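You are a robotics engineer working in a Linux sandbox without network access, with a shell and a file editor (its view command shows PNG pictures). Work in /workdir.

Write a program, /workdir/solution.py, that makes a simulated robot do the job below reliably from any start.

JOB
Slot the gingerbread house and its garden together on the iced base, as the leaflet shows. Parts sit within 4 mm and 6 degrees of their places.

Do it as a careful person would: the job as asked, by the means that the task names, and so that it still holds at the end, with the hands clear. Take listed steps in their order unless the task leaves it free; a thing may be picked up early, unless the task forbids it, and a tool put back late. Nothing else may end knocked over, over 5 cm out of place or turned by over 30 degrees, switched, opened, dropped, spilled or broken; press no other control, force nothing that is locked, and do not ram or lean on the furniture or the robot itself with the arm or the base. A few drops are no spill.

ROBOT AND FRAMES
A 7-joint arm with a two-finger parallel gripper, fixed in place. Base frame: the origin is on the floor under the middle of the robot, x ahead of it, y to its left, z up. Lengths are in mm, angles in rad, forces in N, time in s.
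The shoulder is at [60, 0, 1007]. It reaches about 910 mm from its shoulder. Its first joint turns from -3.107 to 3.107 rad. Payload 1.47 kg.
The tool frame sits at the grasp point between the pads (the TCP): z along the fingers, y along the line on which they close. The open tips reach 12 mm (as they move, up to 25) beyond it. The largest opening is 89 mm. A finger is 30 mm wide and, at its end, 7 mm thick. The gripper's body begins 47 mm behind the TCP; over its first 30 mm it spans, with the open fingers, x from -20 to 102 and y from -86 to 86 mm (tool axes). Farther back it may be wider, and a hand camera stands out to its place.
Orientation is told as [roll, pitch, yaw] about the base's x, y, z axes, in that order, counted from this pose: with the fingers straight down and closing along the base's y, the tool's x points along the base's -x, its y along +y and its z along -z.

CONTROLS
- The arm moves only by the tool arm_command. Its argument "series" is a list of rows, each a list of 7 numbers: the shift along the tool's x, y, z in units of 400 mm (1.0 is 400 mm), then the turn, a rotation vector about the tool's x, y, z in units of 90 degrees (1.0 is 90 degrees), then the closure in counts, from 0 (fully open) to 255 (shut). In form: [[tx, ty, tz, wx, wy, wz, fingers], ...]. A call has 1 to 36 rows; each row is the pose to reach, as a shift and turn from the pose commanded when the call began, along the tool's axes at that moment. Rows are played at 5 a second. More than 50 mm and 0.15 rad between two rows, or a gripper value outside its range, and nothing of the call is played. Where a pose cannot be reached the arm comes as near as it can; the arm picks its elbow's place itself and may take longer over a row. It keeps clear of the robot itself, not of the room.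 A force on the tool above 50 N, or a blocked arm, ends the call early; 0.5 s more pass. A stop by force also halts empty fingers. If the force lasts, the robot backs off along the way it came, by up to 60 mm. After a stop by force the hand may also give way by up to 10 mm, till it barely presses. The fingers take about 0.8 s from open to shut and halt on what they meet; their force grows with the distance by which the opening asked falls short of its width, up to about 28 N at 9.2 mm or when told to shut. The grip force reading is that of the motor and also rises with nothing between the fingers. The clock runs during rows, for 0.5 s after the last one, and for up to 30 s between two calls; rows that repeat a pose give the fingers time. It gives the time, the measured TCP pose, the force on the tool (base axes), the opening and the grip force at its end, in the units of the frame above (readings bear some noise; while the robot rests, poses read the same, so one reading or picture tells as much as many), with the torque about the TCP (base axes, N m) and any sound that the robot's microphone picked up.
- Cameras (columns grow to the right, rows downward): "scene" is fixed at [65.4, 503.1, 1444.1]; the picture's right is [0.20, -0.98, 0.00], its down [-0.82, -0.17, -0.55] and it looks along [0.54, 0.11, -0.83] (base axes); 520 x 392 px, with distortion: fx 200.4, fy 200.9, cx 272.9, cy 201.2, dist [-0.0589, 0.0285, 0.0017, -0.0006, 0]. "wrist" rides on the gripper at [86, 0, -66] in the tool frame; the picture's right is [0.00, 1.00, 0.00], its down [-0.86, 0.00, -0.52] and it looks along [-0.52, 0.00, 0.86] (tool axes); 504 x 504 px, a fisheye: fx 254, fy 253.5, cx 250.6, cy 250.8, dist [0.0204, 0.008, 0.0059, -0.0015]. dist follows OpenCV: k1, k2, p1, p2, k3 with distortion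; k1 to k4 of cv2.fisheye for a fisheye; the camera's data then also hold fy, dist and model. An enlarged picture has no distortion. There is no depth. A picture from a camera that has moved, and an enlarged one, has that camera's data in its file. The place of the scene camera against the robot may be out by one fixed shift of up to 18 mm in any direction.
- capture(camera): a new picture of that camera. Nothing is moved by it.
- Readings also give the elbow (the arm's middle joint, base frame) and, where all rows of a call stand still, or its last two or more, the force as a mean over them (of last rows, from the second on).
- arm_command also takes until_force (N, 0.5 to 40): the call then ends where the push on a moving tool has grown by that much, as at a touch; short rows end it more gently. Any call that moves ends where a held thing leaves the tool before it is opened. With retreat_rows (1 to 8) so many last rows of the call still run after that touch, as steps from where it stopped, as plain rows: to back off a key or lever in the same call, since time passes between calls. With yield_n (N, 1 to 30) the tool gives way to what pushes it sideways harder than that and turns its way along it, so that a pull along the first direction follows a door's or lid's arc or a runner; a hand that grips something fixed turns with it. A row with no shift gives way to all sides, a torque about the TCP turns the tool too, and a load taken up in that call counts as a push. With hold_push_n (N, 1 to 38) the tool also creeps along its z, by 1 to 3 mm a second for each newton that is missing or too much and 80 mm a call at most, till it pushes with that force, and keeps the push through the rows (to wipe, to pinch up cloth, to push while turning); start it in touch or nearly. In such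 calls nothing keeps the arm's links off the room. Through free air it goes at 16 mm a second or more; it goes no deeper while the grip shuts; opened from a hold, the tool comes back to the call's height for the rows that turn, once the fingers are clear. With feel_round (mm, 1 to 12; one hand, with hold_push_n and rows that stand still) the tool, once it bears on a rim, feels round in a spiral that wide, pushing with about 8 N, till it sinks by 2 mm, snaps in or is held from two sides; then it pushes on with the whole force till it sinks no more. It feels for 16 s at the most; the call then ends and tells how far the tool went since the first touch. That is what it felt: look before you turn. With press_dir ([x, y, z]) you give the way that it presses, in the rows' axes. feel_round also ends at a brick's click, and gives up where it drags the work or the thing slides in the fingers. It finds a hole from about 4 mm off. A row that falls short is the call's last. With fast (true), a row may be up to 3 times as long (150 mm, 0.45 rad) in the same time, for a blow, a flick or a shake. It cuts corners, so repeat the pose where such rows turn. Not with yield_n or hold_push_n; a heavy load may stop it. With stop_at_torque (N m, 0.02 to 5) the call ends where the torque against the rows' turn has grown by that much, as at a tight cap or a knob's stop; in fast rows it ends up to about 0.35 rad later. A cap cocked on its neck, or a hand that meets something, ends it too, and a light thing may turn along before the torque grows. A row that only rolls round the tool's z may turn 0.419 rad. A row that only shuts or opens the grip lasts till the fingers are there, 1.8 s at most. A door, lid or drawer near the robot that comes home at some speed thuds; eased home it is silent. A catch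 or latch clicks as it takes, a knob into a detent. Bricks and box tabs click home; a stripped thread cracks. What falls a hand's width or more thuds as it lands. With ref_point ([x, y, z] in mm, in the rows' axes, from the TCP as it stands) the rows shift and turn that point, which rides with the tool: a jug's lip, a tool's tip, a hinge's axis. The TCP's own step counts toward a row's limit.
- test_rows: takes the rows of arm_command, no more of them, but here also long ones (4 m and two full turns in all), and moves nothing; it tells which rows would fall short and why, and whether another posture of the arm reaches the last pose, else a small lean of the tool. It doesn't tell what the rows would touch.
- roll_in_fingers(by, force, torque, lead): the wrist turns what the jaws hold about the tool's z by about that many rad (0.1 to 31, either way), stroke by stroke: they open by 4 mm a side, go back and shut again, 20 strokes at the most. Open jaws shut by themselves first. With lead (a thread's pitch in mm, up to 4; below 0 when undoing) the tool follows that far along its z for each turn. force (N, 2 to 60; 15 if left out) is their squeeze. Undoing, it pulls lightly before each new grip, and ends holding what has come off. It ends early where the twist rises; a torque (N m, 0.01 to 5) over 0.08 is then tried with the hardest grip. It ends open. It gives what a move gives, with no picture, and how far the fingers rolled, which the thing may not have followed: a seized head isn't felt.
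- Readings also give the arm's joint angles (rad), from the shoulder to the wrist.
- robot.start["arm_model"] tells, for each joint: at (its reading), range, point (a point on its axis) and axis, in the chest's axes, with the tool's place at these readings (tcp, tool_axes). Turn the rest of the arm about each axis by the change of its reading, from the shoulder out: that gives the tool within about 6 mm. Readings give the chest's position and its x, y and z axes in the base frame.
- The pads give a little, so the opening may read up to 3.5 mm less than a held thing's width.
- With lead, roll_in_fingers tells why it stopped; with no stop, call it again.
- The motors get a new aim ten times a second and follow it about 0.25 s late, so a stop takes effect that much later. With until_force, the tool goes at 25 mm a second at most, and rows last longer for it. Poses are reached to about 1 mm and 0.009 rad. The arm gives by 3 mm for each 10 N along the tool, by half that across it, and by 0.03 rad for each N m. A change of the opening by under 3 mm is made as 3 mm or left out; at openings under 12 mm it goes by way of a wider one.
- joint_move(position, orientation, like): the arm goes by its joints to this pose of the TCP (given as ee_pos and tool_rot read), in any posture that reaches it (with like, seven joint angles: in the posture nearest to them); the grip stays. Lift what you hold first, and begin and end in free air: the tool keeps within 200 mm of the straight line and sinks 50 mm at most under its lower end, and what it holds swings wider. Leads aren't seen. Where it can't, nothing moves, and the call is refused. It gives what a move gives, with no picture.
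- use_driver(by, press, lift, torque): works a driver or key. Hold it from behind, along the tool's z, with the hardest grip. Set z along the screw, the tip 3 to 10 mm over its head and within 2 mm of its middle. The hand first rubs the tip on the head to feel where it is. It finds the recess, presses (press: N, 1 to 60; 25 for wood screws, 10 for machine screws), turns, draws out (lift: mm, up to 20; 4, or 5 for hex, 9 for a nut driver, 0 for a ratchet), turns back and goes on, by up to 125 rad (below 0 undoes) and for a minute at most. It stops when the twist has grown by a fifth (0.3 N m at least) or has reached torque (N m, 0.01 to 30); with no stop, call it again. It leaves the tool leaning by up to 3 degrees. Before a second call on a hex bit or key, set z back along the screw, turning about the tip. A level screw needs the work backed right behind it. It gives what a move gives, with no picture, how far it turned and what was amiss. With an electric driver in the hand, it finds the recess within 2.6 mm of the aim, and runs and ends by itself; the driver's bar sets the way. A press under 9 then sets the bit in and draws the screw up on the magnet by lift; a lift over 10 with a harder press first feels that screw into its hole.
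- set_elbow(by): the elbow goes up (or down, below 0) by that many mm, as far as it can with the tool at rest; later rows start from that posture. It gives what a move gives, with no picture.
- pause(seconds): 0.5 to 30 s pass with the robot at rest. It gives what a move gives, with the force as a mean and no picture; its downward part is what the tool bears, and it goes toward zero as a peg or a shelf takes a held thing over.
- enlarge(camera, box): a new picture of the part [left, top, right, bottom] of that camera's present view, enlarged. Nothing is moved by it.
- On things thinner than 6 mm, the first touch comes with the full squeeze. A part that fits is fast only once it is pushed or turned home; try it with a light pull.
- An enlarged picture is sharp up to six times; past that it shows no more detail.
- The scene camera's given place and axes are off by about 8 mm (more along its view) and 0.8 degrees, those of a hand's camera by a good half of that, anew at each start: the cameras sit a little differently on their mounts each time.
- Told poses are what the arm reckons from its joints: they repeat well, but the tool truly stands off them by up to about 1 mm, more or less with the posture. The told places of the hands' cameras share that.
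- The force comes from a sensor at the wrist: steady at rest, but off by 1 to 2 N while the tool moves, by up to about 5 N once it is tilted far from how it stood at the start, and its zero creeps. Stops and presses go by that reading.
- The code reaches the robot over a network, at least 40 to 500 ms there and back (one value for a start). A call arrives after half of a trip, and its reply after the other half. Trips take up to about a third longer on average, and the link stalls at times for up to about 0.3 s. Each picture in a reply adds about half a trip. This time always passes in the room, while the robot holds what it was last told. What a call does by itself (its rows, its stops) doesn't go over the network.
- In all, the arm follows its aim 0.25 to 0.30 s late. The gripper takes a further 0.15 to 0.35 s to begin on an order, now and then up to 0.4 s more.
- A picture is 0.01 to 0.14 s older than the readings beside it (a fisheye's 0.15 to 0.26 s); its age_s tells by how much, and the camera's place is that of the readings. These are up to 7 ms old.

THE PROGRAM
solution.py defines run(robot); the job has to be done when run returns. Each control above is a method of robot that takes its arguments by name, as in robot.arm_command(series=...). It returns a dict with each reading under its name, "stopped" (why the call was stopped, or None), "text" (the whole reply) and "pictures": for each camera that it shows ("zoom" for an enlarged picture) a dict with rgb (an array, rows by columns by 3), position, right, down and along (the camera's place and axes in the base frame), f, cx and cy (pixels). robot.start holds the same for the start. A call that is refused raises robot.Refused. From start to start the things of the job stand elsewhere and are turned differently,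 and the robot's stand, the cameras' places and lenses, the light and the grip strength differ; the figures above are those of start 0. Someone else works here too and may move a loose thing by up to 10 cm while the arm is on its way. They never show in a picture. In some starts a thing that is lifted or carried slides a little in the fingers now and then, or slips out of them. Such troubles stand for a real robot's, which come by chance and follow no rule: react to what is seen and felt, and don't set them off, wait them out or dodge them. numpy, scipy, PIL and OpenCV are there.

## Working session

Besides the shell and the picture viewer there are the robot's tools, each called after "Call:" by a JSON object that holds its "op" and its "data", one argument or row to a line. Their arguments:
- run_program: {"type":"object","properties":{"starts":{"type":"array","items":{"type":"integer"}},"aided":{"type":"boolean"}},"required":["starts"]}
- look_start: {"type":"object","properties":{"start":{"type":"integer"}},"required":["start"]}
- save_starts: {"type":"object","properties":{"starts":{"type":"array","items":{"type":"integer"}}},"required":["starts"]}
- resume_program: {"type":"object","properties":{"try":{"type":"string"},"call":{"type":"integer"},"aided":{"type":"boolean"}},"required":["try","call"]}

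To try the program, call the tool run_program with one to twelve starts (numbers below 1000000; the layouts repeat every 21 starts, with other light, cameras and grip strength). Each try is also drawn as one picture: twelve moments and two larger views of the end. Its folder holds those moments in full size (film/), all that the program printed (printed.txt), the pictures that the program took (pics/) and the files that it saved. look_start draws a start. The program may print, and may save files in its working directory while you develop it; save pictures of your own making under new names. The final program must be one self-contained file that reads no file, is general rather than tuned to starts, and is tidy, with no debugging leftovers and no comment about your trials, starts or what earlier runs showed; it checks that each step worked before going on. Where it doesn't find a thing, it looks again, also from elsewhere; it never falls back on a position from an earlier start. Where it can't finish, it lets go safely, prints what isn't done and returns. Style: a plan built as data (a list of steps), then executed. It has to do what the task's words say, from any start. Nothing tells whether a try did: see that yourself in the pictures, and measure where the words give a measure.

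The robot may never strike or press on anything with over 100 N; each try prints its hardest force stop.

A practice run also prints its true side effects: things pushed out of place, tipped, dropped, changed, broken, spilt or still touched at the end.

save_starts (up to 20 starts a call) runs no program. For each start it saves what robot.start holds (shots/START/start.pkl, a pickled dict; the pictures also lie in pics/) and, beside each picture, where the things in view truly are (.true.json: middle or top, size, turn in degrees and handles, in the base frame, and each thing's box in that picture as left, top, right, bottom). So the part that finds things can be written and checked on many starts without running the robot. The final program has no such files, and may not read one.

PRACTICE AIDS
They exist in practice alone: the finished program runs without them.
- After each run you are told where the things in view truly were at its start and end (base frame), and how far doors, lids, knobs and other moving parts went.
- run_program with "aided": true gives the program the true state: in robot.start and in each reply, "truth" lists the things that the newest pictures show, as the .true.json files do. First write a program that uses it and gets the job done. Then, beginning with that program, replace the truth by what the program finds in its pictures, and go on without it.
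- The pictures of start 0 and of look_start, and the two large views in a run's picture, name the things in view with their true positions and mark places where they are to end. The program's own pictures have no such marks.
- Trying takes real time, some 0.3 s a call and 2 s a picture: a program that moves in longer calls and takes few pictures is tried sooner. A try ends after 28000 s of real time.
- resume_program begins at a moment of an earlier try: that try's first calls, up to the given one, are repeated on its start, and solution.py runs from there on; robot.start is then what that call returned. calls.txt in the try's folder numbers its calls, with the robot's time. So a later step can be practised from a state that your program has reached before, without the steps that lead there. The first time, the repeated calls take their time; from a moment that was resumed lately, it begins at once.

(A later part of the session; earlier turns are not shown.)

```bash
cd /workdir; cat src/70_scene.py
```

```text
# ---------------------------------------------------------------------------------------------
# Looking, and getting about
# ---------------------------------------------------------------------------------------------

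class Eyes:
    """Takes the pictures."""

    def __init__(self, robot, arm):
        self.robot, self.arm, self.wide = robot, arm, robot.start["pictures"]
        self.told_mount = inverse(arm.pose) @ told_pose(self.wide["wrist"])
        self.cameras = {"wrist": Camera(self.told_mount), "scene": Camera(np.eye(4))}
        for name, camera in self.cameras.items():
            camera.gains = grey_gains(self.wide[name]["rgb"])

    def view(self, name, picture):
        carrier = Frame(self.arm.pose if name == "wrist" else told_pose(picture))
        shape = hand(round(self.arm.opening))[name == "scene"]
        return View(picture, self.cameras[name], carrier, Body("hand", shape, self.arm.pose))

    def look(self, name, points=None):
        """A view from that camera, enlarged round the points where they are in sight."""
        wide = self.view(name, self.wide[name])
        places = np.zeros((0, 2)) if points is None else wide.project(points)
        places = places[wide.shows(places, 0)]
        if len(places):
            size = int(np.clip(np.ptp(places, axis=0).max(), 84, 300))
            corner = np.clip((places.min(0) + places.max(0) - size) / 2, 0, (wide.width - size, wide.height - size))
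            left, top = corner.astype(int).tolist()
            picture = self.robot.enlarge(camera=name, box=[left, top, left + size, top + size])["pictures"]["zoom"]
        else:
            picture = self.robot.capture(camera=name)["pictures"][name]
        if name == "wrist":
            self.arm.sighted(told_pose(picture) @ inverse(self.told_mount))
        return self.view(name, picture)


def around(body, margin):
    """The corners of a box round the body."""
    return carry(body.pose, list(product(*zip(body.shape.low - margin, body.shape.high + margin))))


def side_in_sight(part, lenses, bodies):
    """How much of a part's side, or of the snowman's face, can be seen from each of the lenses' places."""
    points = carry(part.pose, part.shape.points[::len(part.shape.points) // 24 + 1])
    sights = unit(lenses[:, None] - points)
    rays = points[:, None] + sights[:, :, None] * np.arange(5, 125, 5)[:, None]
    size, facing = part.shape.high - part.shape.low, sights @ part.pose[:3, :2]
    seen = -2 * facing[..., 1] if part.kind is SNOWMEN else np.abs(facing) @ unit(size[1::-1])
    for body in bodies:
        if body is not part and body.shape.distance(carry(inverse(body.pose), points), 90).min() < 90:
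            seen *= body.shape.distance(carry(inverse(body.pose), rays), 1).min(-1) > 0
    return seen.mean(1)


class Mover:
    """Takes the hand, and what it holds, from place to place without touching anything."""

    ROOM = 16.0
    LENS = np.array([86.0, 0.0, -66.0])
    UNSEEN = (Body("loose things", TABLE, shift(z=TABLE_HEIGHT + 52)),)

    def __init__(self, arm, bodies):
        self.arm, self.kinematics, self.bodies = arm, arm.kinematics, bodies

    def room(self, poses, cap=ROOM, also=()):
        arm, poses = self.arm, np.reshape(poses, (-1, 4, 4))
        others = [body for body in self.bodies if not body.rides_on(arm.tool)] + list(also)
        moving = [(hand(round(arm.opening))[1], np.eye(4))]
        moving += [(body.shape, inverse(arm.pose) @ body.pose) for body in self.bodies if body.rides_on(arm.tool)]
        return np.min([clearance(shape, poses @ T, others, cap) for shape, T in moving], 0)

    def reaches(self, poses):
        return self.kinematics.postures(poses)[1].max() < np.inf

    def passable(self, poses, room):
        steps = np.array(steps_through(poses, 12, 0.08))
        return self.kinematics.stretch(steps).max() < 642 and self.room(steps, room + 0.1).min() >= room

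    def ways_out(self, T):
        """Poses in free air to which a straight move leads from the pose, with their distances, the nearest first."""
        room, outward = min(6, self.room(T)[0]) - 1, self.kinematics.outward(T[:3, 3])
        moves = np.array(list(product((0, 35, 70, 110, 160, 230), (0, 60, 140, -70))))
        distances = np.abs(moves) @ (1, 1.5)
        ways = np.array([shift(*(lift * Z - pull * outward)) @ T for lift, pull in moves])
        free = (self.kinematics.postures(ways)[1] < np.inf) & (self.room(ways, also=self.UNSEEN) >= self.ROOM)
        return [(distances[k], ways[k]) for k in np.argsort(distances) if free[k] and (
            distances[k] == 0 or self.kinematics.stretch(T) > 640 or self.passable([T, ways[k]], room))]

    def route(self, goal):
        """Poses that lead to the goal; none if no way is free."""
        arm = self.arm
        windings, (distance, angle) = arm.windings(goal, self.kinematics.postures(goal)[0][0]), apart(arm.pose, goal)
        if distance < 130 and angle < 0.5 and not windings:
            if self.passable([arm.pose, goal], min(6, *self.room([arm.pose, goal])) - 1.5):
                return [goal]
        pairs = product(self.ways_out(arm.pose), self.ways_out(goal))
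        for (_, out), (_, back) in sorted(pairs, key=lambda pair: pair[0][0] + pair[1][0]):
            sweep = arm.sweep(out, back, windings)
            if self.reaches(sweep[::2]) and self.passable(sweep, self.ROOM - 1):
                return sweep + [goal]
        return []

    def travel(self, goal):
        arm = self.arm
        if not self.reaches(goal):
            raise Trouble("a pose is out of reach")
        for attempt in range(3):
            if self.kinematics.swivel(arm.joints) > 0.35:
                arm.raise_elbow()
            if attempt == 2 or (arm.is_tangled() and (attempt or apart(arm.pose, goal)[0] > 130)):
                self.untangle()
            route = self.route(goal)
            if route and arm.follow(route):
                return
            if arm.stopped if route else not self.ways_out(goal):
                break
        raise Trouble("the arm didn't get through")

    def lookout(self, heading, lean):
        """The pose, high up, from which the hand camera looks over the table in that direction."""
        foot = shift(*self.kinematics.points[1, :2]) @ turn(Z, np.clip(heading, -2, 2))
        return foot @ shift(330 + 160 * lean, 0, TABLE_HEIGHT + 370) @ tool_turn(0, lean)

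    def untangle(self):
        """Goes by the joints, in short stages and along the clearest curve, into the usual posture high up."""
        arm, kinematics = self.arm, self.kinematics
        arm.follow([way for _, way in self.ways_out(arm.pose)[:1]])
        goal = kinematics.postures(self.lookout(bearing(kinematics.outward(arm.pose[:3, 3])), 0))[0][0]
        bulges = np.random.default_rng(0).normal(size=(120, 1, 7)) * np.linspace(0, 0.7, 120)[:, None, None]
        shares = np.linspace(0, 1, 17)[1:, None] ** 1.5
        curves = arm.joints + shares * (goal - arm.joints) + np.sin(np.pi * shares ** 0.7) * bulges
        curves = np.clip(curves, kinematics.low - 0.1, kinematics.high + 0.1)
        tools, points, _ = kinematics.forward(curves.reshape(-1, 7))
        inward = np.linalg.norm(np.stack([tools[:, :2, 3], points[:, 6, :2]]) - kinematics.points[1, :2], axis=2).min(0)
        danger = (ramp(-self.room(tools, 50), -50, 0) ** 2 + ramp(-inward, -260, -120) ** 2
                  + ramp(-points[:, 3, 2], -TABLE_HEIGHT - 220, -TABLE_HEIGHT - 80) ** 2)
        best = np.argmin(danger.reshape(len(curves), -1).sum(1) + 0.1 * np.linalg.norm(bulges[:, 0], axis=1))
        for k, (T, joints) in enumerate(zip(tools.reshape(len(curves), -1, 4, 4)[best], curves[best]), 1):
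            if k == len(shares) or np.abs(joints - arm.joints).max() > 0.3:
                if not arm.jump(T, joints) and arm.stopped:
                    break

    def vantages(self, point, distances, part=None):
        """Goes to one pose after another from which the hand camera sees the point, each from a new side.

        With a part, it prefers poses that show the part's side.
        """
        outward, used = bearing(self.kinematics.outward(point)), []
        leans = [(0, 0), (40, 0), (55, 0)] + [(25, towards) for towards in range(0, 360, 60)]
        turns = np.array([tool_turn(outward + yaw * DEG, lean * DEG, outward + towards * DEG)
                          for yaw in range(-140, 141, 35) for lean, towards in leans])
        sights = unit([(-0.18, 0, 1)] + ([(-0.3, -0.8, 1), (-0.3, 0.8, 1)] if part else []))

        def angles(A, B):
            return np.arccos(np.clip((np.einsum("kij,ij->k", A[:, :3, :3], B[:3, :3]) - 1) / 2, -1, 1))

        for distance in distances:
            poses = np.concatenate([shift(*point) @ turns @ shift(*-self.LENS - distance * sight) for sight in sights])
            lenses = carry_many(poses, self.LENS[None])[:, 0]
            costs = self.kinematics.postures(poses)[1] + 0.5 * leaning(poses) + 0.3 * angles(poses, self.arm.pose)
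            for T, lens in used:
                same_side = unit(lenses - point) @ unit(lens - point)
                costs += 2 * ramp(-angles(poses, T), -1.6, 0) + 3 * ramp(same_side, 0.8, 1)
            if part:
                costs -= 7 * side_in_sight(part, lenses, self.bodies)
            costs[self.room(poses, 30) < 30] = np.inf
            for k in np.argsort(costs)[:min(6, np.isfinite(costs).sum())]:
                try:
                    self.travel(poses[k])
                except Trouble:
                    continue
                used.append((poses[k], lenses[k]))
                yield
                break

    def overview(self, heading, lean):
        T = self.lookout(heading, lean)
        if self.arm.pose[2, 3] < TABLE_HEIGHT + 340 or not self.arm.jump(T, self.kinematics.postures(T)[0][0]):
            self.travel(T)


# ---------------------------------------------------------------------------------------------
# Keeping track of where things are
# ---------------------------------------------------------------------------------------------

# Each board's shape, its marks while nothing has been taken from it, and those that last.
BOARDS = {"base": (BASE, BASE_MARKS, BASE_MARKS), "rack": (RACK, FULL_RACK_MARKS, RACK_MARKS),
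          "tray": (TRAY, FULL_TRAY_MARKS, TRAY_MARKS)}
ON_TABLE = freedom((5, 5, 0.03), (0.03, 0.03, 1.5))
JUST_MEASURED = freedom((1.5, 1.5, 0.03), (0.03, 0.03, 0.4))
UNDER_HAND = freedom((5, 5, 1), (0.15, 0.15, 1.5))
ARM_ERROR = freedom(0.5, 0.12)


class Scene:
    """Finds the things on the table and measures them."""

    def __init__(self, eyes, mover):
        self.eyes, self.mover, self.bodies = eyes, mover, mover.bodies
        self.table = Body("table", TABLE, shift(z=TABLE_HEIGHT))
        self.boards = {name: Body(name, shape, np.eye(4)) for name, (shape, *_) in BOARDS.items()}
        self.base, self.leaflet = self.boards["base"], Body("leaflet", LEAFLET, np.eye(4))
        self.parts = [Part(step, step.stock, self.boards[step.board]) if step.board else Part(step, np.eye(4))
                      for step in PLAN]
        self.bodies.append(self.table)
        self.surveyed = False

    def load(self, board):
        return [board] + [part for part in self.parts if part.parent is board]

    def know(self, *bodies):
        self.bodies += [body for body in bodies if body not in self.bodies]

    def forget(self, body):
        self.bodies[:] = [other for other in self.bodies if other is not body]

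    def fit(self, views, bodies, free, reach, priors=None):
        """A fit in which boards lie level on the table, and the fixed camera may be a little off."""
        height, fixed = self.table.position[2], self.eyes.cameras["scene"]
        level = {board: spot(*board.position[:2], height - board.shape.low[2], bearing(board.pose[:, 0]))
                 for board in self.boards.values() if board in free}
        if any(view.camera is fixed for view in views):
            free = {fixed: freedom(1.5, 0.02)} | free
        return Fit(views, bodies, free, self.bodies, reach, level | (priors or {}))

    def look_over(self, turns, lean=25):
        """Wide views of the table from high up, round the direction of the base."""
        heading, views = bearing(self.mover.kinematics.outward(self.base.position)), []
        for angle in turns:
            with suppress(Trouble):
                self.mover.overview(heading + angle * DEG, lean * DEG)
            views.append(self.eyes.look("wrist"))
        return views

    def survey(self):
        """Finds the boards and the leaflet, and calibrates both cameras on them."""
        eyes, height = self.eyes, self.table.position[2]
        first = [eyes.view(name, picture) for name, picture in eyes.wide.items()]
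        self.base.local = max((vote([view], BASE_MARKS, height) for view in first), key=lambda found: found[0])[1]
        views = self.look_over((0,), 50) + self.look_over((40, 0, -40))
        stock = [board for board in self.boards.values() if board is not self.base]
        self.sketch([self.base] + stock, views)
        self.find_board(self.base, self.calibrate)
        self.sketch(stock, views)
        for board in stock:
            self.find_board(board, self.measure_board)
        self.calibrate_fixed_camera()
        self.surveyed = True
        return views

    def sketch(self, boards, views):
        """Finds about where these boards and the leaflet are."""
        for board in boards:
            self.guess_board(board, views)
            self.know(*self.load(board))
        self.leaflet.local = vote(views, LEAFLET_MARKS, self.table.position[2], 100, 6)[1]
        self.forget(self.leaflet)
        if clearance(LEAFLET, self.leaflet.pose, self.boards.values(), 5)[0] > -5:
            self.know(self.leaflet)

    def guess_board(self, board, views):
        _, at_first, lasting = BOARDS[board.name]
        pattern, near = (lasting, board.pose) if self.surveyed else (at_first, None)
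        board.local = vote(views, pattern, self.table.position[2], near=near)[1] @ shift(z=BOARD)

    def find_board(self, board, measure):
        """Measures a board where it should be; if it isn't there, looks for it, farther round each time."""
        last = board.local
        for turns in ((), (0, 40, -40), (80, 20, -20, -80), (120, 60, -60, -120)):
            if turns:
                self.guess_board(board, self.look_over(turns))
            if measure(board):
                return
            board.local = last
        raise Trouble(f"the {board.name} isn't to be seen")

    def calibrate(self, base):
        """Measures the base from several sides, and with it the hand camera's mount and colour cast.

        Each view by itself tells where the base is from the camera. That gives the start for a fit to all.
        """
        camera, told, sightings = self.eyes.cameras["wrist"], self.eyes.told_mount, {}
        for _ in self.mover.vantages(base.position, (320, 220, 220, 220, 260, 260)):
            view, last = self.eyes.look("wrist", carry(base.pose, BASE.points)), base.local
< truncated lines 285-316 >
..., 25)) for board in self.boards.values()]
        self.balance(views[0])
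        for view in views:
            view.balance()
        seen, guessed = vote(views[:1], BASE_MARKS, self.table.position[2])
        offset = self.base.position - guessed[:3, 3] - BOARD * Z
        if seen > 0.5 and np.linalg.norm(offset) < 50:
            camera.local = shift(*(offset @ views[0].pose[:3, :3]))
        bodies = [body for board in self.boards.values() for body in self.load(board)]
        self.fit(views, bodies, {camera: freedom(15, 1)}, 14, {camera: np.eye(4)})

    def measure_board(self, board):
        """Measures a board and what stands on it from above. Tells whether it is there."""
        for _ in self.mover.vantages(carry(board.pose, board.shape.centre), (320, 260)):
            view = self.eyes.look("wrist", around(board, 20))
            fit = self.fit([view], self.load(board), {board: freedom((10, 10, 1.5), (0.15, 0.15, 3))}, 16)
            found, shares = np.array([fit.support(body) for body in self.load(board)]).T
            if (found[0] > 80 and shares[0] > 0.65) or found.sum() > 0.5 * (found / (shares + 1e-9)).sum() + 20:
                return True
        return False

    def misfits(self, board):
        """The parts on a board that a look from above doesn't show as they should be."""
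        for _ in self.mover.vantages(carry(board.pose, board.shape.centre), (300,)):
            fit = self.fit([self.eyes.look("wrist", around(board, 20))], self.load(board), {board: ON_TABLE}, 8)
            return [part for part in self.load(board)[1:] if fit.support(part)[1] < 0.5]
        return []

    def measure(self, part, closely):
        """Measures a part where it should be, or from afar its board. Tells whether it is there."""
        board = part.parent
        view = self.eyes.look("wrist", around(part, 90 if board and not closely else 30))
        if not board:
            part.put(part.pose, Frame(shift(*part.middle)))
            fit = self.fit([view], [part], {part.parent: ON_TABLE}, 6 if closely else 10)
        elif closely:
            fit = self.fit([view], self.load(board), {part: part.kind.play, board: JUST_MEASURED}, 3.5)
        else:
            fit = self.fit([view], self.load(board), {board: ON_TABLE}, 10)
        found = fit.finds(part) or (board and not closely and fit.finds(board))
        if not found:
            fit.undo()
        part.put(part.pose, board)
        return found

    def measure_held(self, part, place, wary):
        """Measures how the part lies in the fingers, and the board under it. Tells whether the board is there.

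        The hand camera judges heights poorly. So the part is taken to sit as deep in the fingers as it
        did, unless a wary look with both cameras shows plainly that it has slid.
        """
        board, goal, hold = place.parent, Body("", part.shape, place.goal()), part.parent
        near = [body for body in self.load(board)[1:] if np.linalg.norm(body.position - goal.position) < 110]
        view = self.eyes.look("wrist", np.r_[around(part, 8), around(goal, 20)])

        def fitted(views, slid, reach):
            free = {board: UNDER_HAND, hold: hold.play(slid)} | {body: freedom(0.5, 0.3) for body in near}
            fit = self.fit(views, [board, part] + near, free, reach, {hold: hold.likeliest()})
            found = any(fit.finds(body) for body in [board] + near)
            fit.undo(near if found else free)
            return fit, found

        if wary and hold.flat:
            fit, _ = fitted([view, self.eyes.look("scene", around(goal, 70))], True, 8)
            slip = between(fit.before[hold], hold.local)
            if not (fit.finds(part) and (hold.felt or slip[2] < -4 or abs(slip[4]) > 2.3 * DEG)):
                hold.local = fit.before[hold]
        fit, found = fitted([view], False, 5)
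        if part.kind is CANES and hold.flat:
            self.count_stripes(view, part, fit.before[hold])
        hold.measured |= found
        return found

    def count_stripes(self, view, cane, before):
        """Finds the tilt of a held cane. Its stripes look alike, so the fit starts from several."""
        hold, results = cane.parent, []
        start = before @ shift(y=between(before, hold.local)[1])
        for angle in (0, 3, -3, 6, -6):
            hold.local = start @ turn(Y, angle * DEG)
            fit = self.fit([view], [cane], {hold: freedom((1.5, 0.05, 0.02), (0.15, 3, 0.15))}, 2.5, {hold: start})
            results.append((fit.support(cane)[0] * (1 - 0.01 * abs(angle)), hold.local))
        hold.local = max(results, key=lambda result: result[0])[1]

    def examine(self, part, from_here=False):
        """Tells whether a part is about where it should be, and measures it."""
        if part.kind is not SNOWMEN:
            return bool(self.look_round(part, from_here))
        for _ in range(3):
            views = self.look_round(part)
            if not views:
                return False
            before = part.pose
            if not self.find_nose(part, views):
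                part.local = part.local @ turn(Z, 120 * DEG)
            if apart(before, part.pose)[1] < 25 * DEG:
                break
        return True

    def align(self, views, point):
        """Brings views into agreement by the board that is nearest to the point, if they show it."""
        board = min(self.boards.values(), key=lambda body: body.shape.distance(carry(inverse(body.pose), [point]), 500))
        fit = self.fit(views, [board], {board: ON_TABLE} | {view.carrier: ARM_ERROR for view in views}, 4)
        fit.undo([board] if fit.finds(board) else None)

    def look_round(self, part, from_here=False):
        """Measures a part from two sides. Returns the views, if they show it."""
        points, board = around(part, 25 if part.parent else 35), part.parent
        views = [self.eyes.look("wrist", points)] if from_here else []
        for _ in self.mover.vantages(points.mean(0), [200] * (2 - len(views)), part):
            views.append(self.eyes.look("wrist", points))
        if not views:
            return []
        free = {part: part.kind.misfit if board else freedom(3, 5)}
        if board:
            free |= {board: ON_TABLE} | {view.carrier: ARM_ERROR for view in views}
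        else:
            self.align(views, part.middle)
        believed, best, found = part.local, 0.0, {}
        for k, upset in enumerate(AS_IS + part.kind.upsets):
            part.local = believed @ upset
            fit = self.fit(views, self.load(board) if board else [part], free, 6)
            share = fit.support(part)[1] - 0.15 * (k > 0)
            if fit.finds(part) and share > max(best, 0.4) and not (board and fit.doubts(part)):
                best, found = share, {frame: frame.local for frame in free}
            fit.undo()
            if best > 0.65:
                break
        for frame, local in ({part: believed} | found).items():
            frame.local = local
        if found and not board:
            self.lay_level(part)
        return views if found else []

    def relief(self):
        """The height of the table, or of a board, in each cell of the map, and whether a slot is there."""
        height, boards = self.table.position[2], self.boards.values()
        low, high = (np.array([board.shape.distance(carry(inverse(board.pose), plane(height + z))) < 0
                               for board in boards]) for z in (4, 16))
        relief = np.max([np.where(cells, board.position[2], height) for cells, board in zip(low, boards)], 0)
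        return relief, maximum_filter((low & ~high).any(0), 3)

    def lay_level(self, part):
        """Takes a part that is seen all but at rest on the table or on a board to lie just so."""
        up, middle = part.level_side(), part.middle
        if up is not None:
            T = stood(part.shape, turn(np.cross(up, Z), 1) @ pose(part.pose[:3, :3]))
            ground = [self.table] + list(self.boards.values())
            for floor in [body.position[2] for body in ground]:
                there = shift(*middle[:2], floor) @ T
                if abs(carry(there, part.shape.centre)[2] - middle[2]) < 3:
                    if abs(clearance(part.shape, there, ground, 1)[0]) < 0.5:
                        return part.put(there)

    def find(self, part, views=()):
        """Searches for a part that isn't where it should be. Tells whether it is found."""
        self.forget(part)
        tried = []
        for point in self.hunches(part, views):
            if sum(np.linalg.norm(point - other) < 30 for other in tried) < 2:
                tried.append(point)
                if self.identify(part, point):
                    return True
        return False

    def hunches(self, part, views):
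        """Where to look for a part: wherever something stands out, and on the boards.

        With no views to start from, the part was seen before, and the search spreads from there.
        """
        height, last = self.table.position[2] + 28, None if views else part.middle[:2]
        if not views:
            yield np.r_[last, height]
        for turns in ((0, 40, -40), (20, -20, -65, 65), (0, 45, 90, -45, -90)):
            points = list(self.oddities(views or self.look_over(turns), height)[:4])
            points += [np.r_[carry(board.pose, board.shape.centre)[:2], height] for board in self.boards.values()]
            yield from points if last is None else sorted(points, key=lambda point: np.linalg.norm(point[:2] - last))
            views = ()

    def oddities(self, views, height):
        """Points within reach where the views show something unknown on the table, the plainest first."""
        known, cells = [body for body in self.bodies if body is not self.table], plane(height)
        busy, seen = sum(corners_and_curves(view, view.cover(known + [view.hand], 4) | view.cover(
            [body for body in known if body is self.leaflet], 20), height) for view in views)
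        reach = np.linalg.norm((cells - self.mover.kinematics.points[1])[..., :2], axis=-1)
        score = busy / (seen + 1) * (reach > 250) * (reach < 950)
        for body in known:
            if body.parent is None:
                margin = 28 if body is self.leaflet else 8
                score *= body.shape.distance(carry(inverse(body.pose), cells - 18 * Z), 30) > margin
        peaks = (score == maximum_filter(score, 19)) & (score > 0.03)
        return cells[peaks][np.argsort(-score[peaks])]

    def identify(self, part, point):
        """Looks from several sides whether the part is near the point, and measures how it lies.

        Where something like it shows, but not how it lies, it looks again, at that thing's side. Those
        views tell more, so less of the outline has to fit.
        """
        views, close = [], part.shape.radius + 55
        for count, radius, least in ((3, 140, 0.55), (2, close, 0.5), (2, close, 0.44)):
            area = point + np.c_[np.r_[circle(radius), circle(radius / 2)], np.zeros(48)]
            vantages = self.mover.vantages(point, [240] * count, part if views else None)
            views = views[-2:] + [self.eyes.look("wrist", area) for _ in vantages]
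            if len(views) < 2:
                return False
            self.align(views, point)
            likely, fits = self.recognise(part, point, views, least)
            if fits:
                self.know(part)
                if part.kind is SNOWMEN:
                    self.find_nose(part, views)
                if self.examine(part):
                    return True
                self.forget(part)
            if not (likely or fits):
                return False
            point = part.middle
        return False

    def recognise(self, part, point, views, least):
        """Tells whether the views show something like the part, and whether so much of its outline fits.

        If either is so, it puts the part there.
        """
        known = [body for body in self.bodies if body is not self.table]
        ghost, middle = Body(part.name, part.shape, np.eye(4)), shift(*part.shape.centre)

        def tried(T, reach=4):
            ghost.put(T, Frame(T @ middle))
            fit = Fit(views, [ghost], {ghost.parent: freedom(4, 6)}, self.bodies + [ghost], reach)
            found, share = fit.support(ghost)
            if part.kind is CANES:
                share = min(share, 1.6 * fit.support(ghost, top=40)[1])
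            gap = clearance(part.shape, ghost.pose, self.bodies, 10)[0]
            adrift = max(ramp(gap, 2.5, 8), ramp(-gap, 2, 4))
            points = carry(ghost.pose, part.shape.points)
            found *= all(np.mean(body.shape.distance(carry(inverse(body.pose), points)) < 1) < 0.6
                         for body in known if isinstance(body, Part))
            found *= np.linalg.norm(ghost.position[:2] - self.mover.kinematics.points[1, :2]) < 950
            enough = found > 30 and share > (0.44 if found > 250 else least)
            return found * share ** 2 * (1 - 0.8 * adrift), enough, ghost.pose

        def best(results):
            return max(results, key=lambda result: result[0])

        sheets = [Sheet(view, part.shape, point, known) for view in views]
        step = part.step
        homes = [self.base.pose @ step.place] + ([self.boards[step.board].pose @ step.stock] if step.board else [])
        poses = np.array(likely_poses(sheets, part.kind, point, homes, *self.relief()) + [part.pose])
        agreement = sum(sheet.agreement(poses) for sheet in sheets)
        first = best(map(tried, poses))
        alike = first[2] @ part.kind.lookalikes
        alike = alike[np.argsort(-sum(sheet.agreement(alike) for sheet in sheets))[:24]]
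        result = best([first, *map(tried, alike)])
        _, fits, T = result if result[1] else best([result] + [tried(T, 0.12 * part.shape.radius + 3) for T in poses])
        likely = agreement.max() > 0.3
        if fits or likely:
            part.put(T if fits else poses[agreement.argmax()])
        return likely, fits

    def find_nose(self, snowman, views):
        """Turns the snowman about his axis to where the views show his nose. Tells whether they do."""
        angles, nose = np.arange(0, 360, 1.5) * DEG, np.array([(0, -y, 38) for y in (12.2, 13.2, 14.2)])
        points = carry_many(snowman.pose @ np.array([turn(Z, angle) for angle in angles]), nose)
        score = np.zeros(len(angles))
        for view in views:
            depth, _ = view.trace(points[:, 1], [Body("", Shape(*SNOWMAN.solids[:-1]), snowman.pose)])
            clear = depth > np.linalg.norm(points[:, 1] - view.pose[:3, 3], axis=1)
            score += clear * likeness(ORANGE, view.sample(view.project(points))).mean(1)
        score = gaussian_filter1d(score, 2.5, mode="wrap")
        if score.max() > 0.25:
            snowman.local = snowman.local @ turn(Z, angles[score.argmax()])
        return score.max() > 0.25
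```

```bash
cd /workdir; python3 -c "
import cv2, numpy as np
a=cv2.imread('runs/050_start143/fit126.jpg'); b=cv2.imread('runs/050_start143/fit127.jpg'); print(a.shape,b.shape)
cv2.imwrite('v/a.png', cv2.resize(np.vstack([a,b]),None,fx=1.3,fy=1.3))"; cat src/60_plan.py; grep -n "DONE" runs/050_start143/dev.log | cut -c1-200
```

```text
(504, 1008, 3) (504, 1008, 3)
# ---------------------------------------------------------------------------------------------
# The plan
# ---------------------------------------------------------------------------------------------

# A pinch: the point between the pads, the line on which they close, the width, and what it costs.
# One that skims takes a part that lies flat, with the pads' corners just over the ground.
# A makeshift one holds well enough to shift a part, but not to set it in.
Pinch = namedtuple("Pinch", "point axis width cost skims makeshift", defaults=(0, False, False))
Step = namedtuple("Step", "kind label place entry board stock")

AS_IS = (np.eye(4),)
EITHER_WAY = (np.eye(4), turn(Z, np.pi))
ON_A_FACE = (UPRIGHT, UPRIGHT.T)
ON_AN_END = (turn(Y, np.pi / 2), turn(Y, -np.pi / 2))
ROLLED = tuple(turn(X, 98 * DEG) @ turn(Z, angle * DEG) for angle in range(0, 360, 15))
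FIRMLY = 8.0
TOLERANCE = np.array([4, 6 * DEG])


def flips(group, point):
    """The turns of a symmetry group about a point."""
    return np.array([shift(*point) @ pose(R) @ shift(*-point) for R in Rotation.create_group(group).as_matrix()])


def rocked(axis, degrees):
    """A part's move as it tips in its slot."""
    return shift(z=DEPTH / 2) @ turn(axis, degrees * DEG) @ shift(z=-DEPTH / 2)


IN_SLOT_UPSETS = (rocked(X, 11), rocked(X, -11), shift(z=DEPTH), rocked(Y, 7), rocked(Y, -7))
ON_RIDGE_UPSETS = tuple(shift(y=side * y) for y in range(9, 46, 9) for side in (1, -1))


class Kind:
    """What is alike in the parts of one kind.

    rests: how it may be turned where it lies on level ground
    stances: how it may be turned where it is stood in a spare slot, to be gripped anew
    squeeze: how far past its width the fingers are told to close, for gingerbread dents
    window: by how much it may miss its place, along its x and y, and still go in
    slack, wobble: how far it can shift, and turn about its axes, where it stands in stock
    sway: by how many degrees it may be tilted when it hasn't gone in right
    lean: by how many degrees its own weight tips it to its +x, till the hole stops it
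    lookalikes: the moves after which it looks much as before
    upsets: the moves by which a knock may leave it in its place, but not as it should be
    """

    def __init__(self, shape, symmetries, pinches, rests=ON_A_FACE, stances=(), squeeze=4.6, window=(0.8, 0.5),
                 slack=2, wobble=(4, 0.05, 2), sway=4, lean=0, lookalikes=None, upsets=IN_SLOT_UPSETS):
        self.shape, self.symmetries, self.pinches = shape, symmetries, pinches
        self.rests, self.stances, self.squeeze, self.window = rests, stances, squeeze, window
        self.settles, self.upsets = rocked(Y, lean), upsets
        self.lookalikes = flips("D2", shape.centre) if lookalikes is None else lookalikes
        self.play, self.misfit = freedom((slack, slack, 0.05), wobble), freedom(2, (sway, sway, 4))


class Place(Frame):
    """Where a part is set, along z. The stance is its pose there.

    entry: how far over the place it first meets what takes it, or 0 where it is just set down
    """

    def __init__(self, T, board, entry, window=(2, 2), stance=np.eye(4)):
        self.put(T, board)
        self.entry, self.window, self.stance = entry, np.array(window), stance
        self.interlocks = entry > 2 * DEPTH

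    def goal(self, offset=(0, 0), level=0.0):
        return self.pose @ shift(*offset, level) @ self.stance


class Part(Body):
    """A part of the kit, with the step that puts it in its place."""

    def __init__(self, step, local, parent=None):
        super().__init__(step.label, step.kind.shape, local, parent)
        self.kind, self.step, self.puts, self.rounds = step.kind, step, 0, 0
        self.vain_grips, self.vain_slides, self.dead_ends = [], [], []

    @property
    def middle(self):
        return carry(self.pose, self.shape.centre)

    def as_seen(self, points):
        """The fingers squash what they hold."""
        if not isinstance(self.parent, Hold):
            return points
        return carry(inverse(self.local), carry(self.local, points) * (1, self.parent.squash, 1))

    def set_at(self, place):
        self.put(place.goal() @ self.kind.settles if place.parent else place.goal(), place.parent)

    def was_stuck_at(self, place):
        """Tells whether the part has stood so before, with no grip that would take it on."""
        return any(np.all(apart(place.goal() @ T, end) < np.array([15, 15 * DEG]))
                   for T, end in product(self.kind.symmetries, self.dead_ends))

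    def home(self, base):
        """Its pose in its place, turned the way that is nearest to how it is."""
        place = base.pose @ self.step.place @ self.kind.settles
        return min((place @ T for T in self.kind.symmetries), key=lambda T: apart(T, self.pose)[1])

    def error(self, base):
        """How far the part is from its place, or turned from it, as a share of the tolerance."""
        middle = shift(*self.shape.centre)
        return np.max(apart(self.home(base) @ middle, self.pose @ middle) / TOLERANCE)

    def level_side(self):
        """The way that is up if the part is all but level, as it may lie on the ground; else None."""
        up = max((self.pose[:3, :3] @ rest[2, :3] for rest in self.kind.rests), key=lambda up: up[2])
        return up if up[2] > np.cos(4 * DEG) else None


class Hold(Frame):
    """Where a part is pinched: y across the pads, and z towards what is up at the part's goal."""

    def __init__(self, arm, part, transfer, origin):
        up = unit((transfer.place.goal() @ transfer.grip)[2, :3] * (1, 0, 1))
        tip = fingertip(transfer.width)
        pads = np.array(list(product(range(-15, 16), [transfer.width / 2], tip - np.arange(20))))
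        gaps = part.shape.distance(carry(transfer.grip, pads), 20)
        super().__init__(pose(np.c_[np.cross(Y, up), Y, up], pads[gaps < gaps.min() + 1].mean(0) * (1, 0, 1)), arm.tool)
        self.squash = 1 - np.clip(transfer.width - arm.opening, 0, 1.2) / transfer.width
        self.first, self.width, self.origin, self.place = self.local, transfer.width, origin, transfer.place
        self.flat = transfer.width < THICK + 3 and abs(transfer.grip[1, 1]) > 0.9
        self.lay_level, self.measured, self.felt = part.level_side() is not None, False, False
        self.skims = self.lay_level and part.kind.rests is ON_A_FACE
        part.local, part.parent = inverse(transfer.grip @ self.local), self

    def play(self, slid):
        """How far the part may be off in the fingers.

        The pads keep a flat one parallel. It may have been taken off centre, and later a touch may turn it.
        """
        if not self.flat:
            return freedom((0.4 if self.skims else 1.5, 0.4, 0.02), 1.5 if self.measured else 0.7)
        if slid:
            return freedom((2, 0.4, 0.5 if self.felt else 4), (0.15, 2, 0.15))
        along, deep, turned = (0.1, 0.1, 1.5) if self.measured else (1.5, 0.5, 0.2)
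        return freedom((along, 0.4, deep), (0.15, turned, 0.15))

    def likeliest(self):
        return self.first @ twist(between(self.first, self.local) * (self.flat, 0, 1, 0, self.flat, 0))

    def let_out(self, depth):
        """Takes in that the part reaches that much farther down than it seemed to."""
        self.local, self.felt = self.first @ shift(z=between(self.first, self.local)[2] - depth), True


def by_faces(shape, width=THICK, pitch=5):
    """Pinches across the faces of a flat part."""
    points = np.array(list(product(np.arange(-60, 61, pitch), [0], np.arange(2, 108, 3))), float)
    return [Pinch(point, Y, width) for point in points[shape.distance(points, 9) < 8]]


def by_edges(width, xs, zs, degrees=0):
    """Pinches across the edges of a flat part, on a line that slopes down to its +x by that angle."""
    return [Pinch(np.array([x, 0.0, z]), turn(Y, degrees * DEG)[:3, 0], width, 3, True) for x, z in product(xs, zs)]


def round_about(heights, width, angles=range(0, 180, 15)):
    """Pinches across the z axis of a round part."""
    return [Pinch(Z * z, turn(Z, angle * DEG)[:3, 0], width) for z in heights for angle in angles]


def makeshift(pinches):
    return [pinch._replace(cost=3, makeshift=True) for pinch in pinches]


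TREE_TIPS = by_edges(54, [0], [12]) + by_edges(45.4, [0], [31]) + by_edges(34.8, [0], [49])
FENCE_EDGES = by_edges(70, [0], (15, 26)) + by_edges(36.4, (-28, 0, 28), [18.2], 90)
GABLE_TABS = makeshift(by_edges(TAB, [39.1], [83.4], 40) + by_edges(TAB, [-39.1], [83.4], -40))

WALLS = Kind(WALL, EITHER_WAY, by_faces(WALL) + by_edges(62, (-50, -25, 0, 25, 50), [31], 90), stances=ON_AN_END)
DOORS = Kind(DOOR, EITHER_WAY, by_faces(DOOR) + by_edges(30, [0], (15, 25, 31)), stances=AS_IS, squeeze=FIRMLY)
GABLES = Kind(GABLE, EITHER_WAY, by_faces(GABLE) + GABLE_TABS)
SNOWMEN = Kind(SNOWMAN, AS_IS, round_about([38], 22.6, range(-30, 31, 15)) + round_about([16.5], 30)
               + makeshift([Pinch(28.5 * Z, Z, 57)]), AS_IS + ROLLED, squeeze=FIRMLY, window=(0.65, 0.65), wobble=0.3)
ROOFS = Kind(ROOF, EITHER_WAY, round_about([13], 18, [0]) + makeshift(round_about([13], 18, range(15, 180, 15))), AS_IS,
             squeeze=5.3, window=(2, 0.8), wobble=(0.05, 0.05, 4), lookalikes=flips("D2", THICK / 2 * Z))
CHIMNEYS = Kind(CHIMNEY, EITHER_WAY, round_about([30], 31.2, [0]) + round_about([30], 27.2, [90]),
                AS_IS + ON_A_FACE + ON_AN_END + (turn(X, np.pi),), squeeze=4, window=(2, 2), wobble=(0.05, 0.05, 4),
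                sway=0.3, lookalikes=flips("O", CHIMNEY.centre), upsets=ON_RIDGE_UPSETS)
DARK_TREES = Kind(DARK_TREE, EITHER_WAY, by_faces(DARK_TREE) + TREE_TIPS, stances=AS_IS)
LIGHT_TREES = Kind(LIGHT_TREE, EITHER_WAY, by_faces(LIGHT_TREE) + TREE_TIPS, stances=AS_IS)
CANES = Kind(CANE, AS_IS, by_faces(CANE, 8) + by_edges(8, [0], (24, 28, 32, 35, 38)), squeeze=FIRMLY,
             window=(0.45, 0.45), slack=0.5, wobble=(1.5, 0.5, 10), lean=5.5,
             lookalikes=np.concatenate([shift(z=z) @ flips("D12", 26 * Z) for z in (-8, 0, 8)]))
FENCES = Kind(FENCE, EITHER_WAY, by_faces(FENCE) + FENCE_EDGES, stances=ON_AN_END)


def in_slot(x, y, degrees=0):
    return spot(x, y, -DEPTH, degrees * DEG)


def in_stock(x, y):
    return shift(x, y, -STOCK_DEPTH)


def in_hole(x, y):
    return in_stock(x, y) @ turn(Y, 2 * DEG)


def on_slope(side):
    return shift(35.8 * side, 40, 69.8) @ turn(Y, SLOPE * side)


# The leaflet's steps. Places are in the base's frame, the entry is how far over its place a part
# first meets what takes it, and the stock is where the kit holds the part.
PLAN = [
    Step(WALLS, "left side wall", in_slot(-45, 40, 90), DEPTH, "rack", in_stock(66, -60)),
    Step(WALLS, "right side wall", in_slot(45, 40, 90), DEPTH, "rack", in_stock(-66, -60)),
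    Step(DOORS, "door", in_slot(0, -12), DEPTH, "rack", in_stock(0, -235)),
    Step(GABLES, "back gable", in_slot(0, 80), 62, "rack", in_stock(66, 0)),
    Step(GABLES, "front gable", in_slot(0, 0), 62, "rack", in_stock(-66, 0)),
    Step(SNOWMEN, "snowman", in_slot(-112, 70), DEPTH, None, None),
    Step(ROOFS, "left roof panel", on_slope(-1), 11, "tray", shift(-64)),
    Step(ROOFS, "right roof panel", on_slope(1), 11, "tray", shift(64)),
    Step(CHIMNEYS, "chimney", shift(0, 40, 96.9), 0, "tray", shift(0, -177)),
    Step(DARK_TREES, "left dark tree half", in_slot(-102, -35), DEPTH, "rack", in_stock(-34, -120)),
    Step(DARK_TREES, "right dark tree half", in_slot(102, -35), DEPTH, "rack", in_stock(-100, -120)),
    Step(LIGHT_TREES, "left light tree half", in_slot(-102, -35, 90), 66, "rack", in_stock(34, -120)),
    Step(LIGHT_TREES, "right light tree half", in_slot(102, -35, 90), 66, "rack", in_stock(100, -120)),
    Step(CANES, "left candy cane", in_slot(-34, -58, 180), DEPTH, "tray", in_hole(-95.7, -113)),
    Step(CANES, "right candy cane", in_slot(34, -58), DEPTH, "tray", in_hole(-35.7, -113)),
    Step(FENCES, "left fence", in_slot(-78, -94), DEPTH, "rack", in_stock(66, -180)),
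    Step(FENCES, "right fence", in_slot(78, -94), DEPTH, "rack", in_stock(-66, -180)),
]


def propped(x, angle):
    """The foot and the stance of a flat part that leans, at that slope, on the front end of a side wall."""
    return shift(x, -16 - (53 * np.cos(angle) + 3.5) / np.sin(angle)), turn(X, angle - np.pi / 2) @ shift(y=-THICK / 2)


SPARE_SLOTS = [step.place for step in PLAN if step.kind is FENCES]
PROPS = [propped(x, degrees * DEG) for degrees in (55, 45, 65, 38) for x in (45, -45)]


119: 160.4 DONE left side wall [0. 0. 0. 0. 0. 0.] rounds 1
166: 216.9 DONE right side wall [ 0. -0. -0.  0. -0. -0.] rounds 1
212: 269.8 DONE door [ 0.  0.  0. -0.  0. -0.] rounds 1
259: 325.0 DONE back gable [-0. -0.  0. -0.  0. -0.] rounds 1
298: 373.6 DONE front gable [ 0.  0.  0. -0.  0.  0.] rounds 1
346: 428.9 DONE snowman [ 0.  0.  0.  0. -0. -0.] rounds 1
382: 477.0 DONE left roof panel [ 0. -0.  0. -0.  0. -0.] rounds 1
422: 533.5 DONE right roof panel [-0. -0. -0.  0. -0. -0.] rounds 1
456: 578.0 DONE chimney [-0. -0. -0. -0. -0. -0.] rounds 1
508: 649.5 DONE left dark tree half [ 0.  0.  0.  0.  0. -0.] rounds 1
546: 697.4 DONE right dark tree half [0. 0. 0. 0. 0. 0.] rounds 1
1235:1397.7 DONE left light tree half [ 0. -0.  0. -0.  0.  0.] rounds 7
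1293:1465.4 DONE right light tree half [ 0.  0.  0. -0.  0.  0.] rounds 1
1352:1517.9 DONE left candy cane [-0.43 -0.    0.02  0.    5.5   0.  ] rounds 1
1409:1561.7 DONE right candy cane [-0.43  0.    0.02  0.    5.5   0.  ] rounds 1
1492:1648.0 DONE left fence [ 0.  0.  0.  0. -0. -0.] rounds 2
1532:1692.0 DONE right fence [-0.  0.  0.  0. -0. -0.] rounds 1
```

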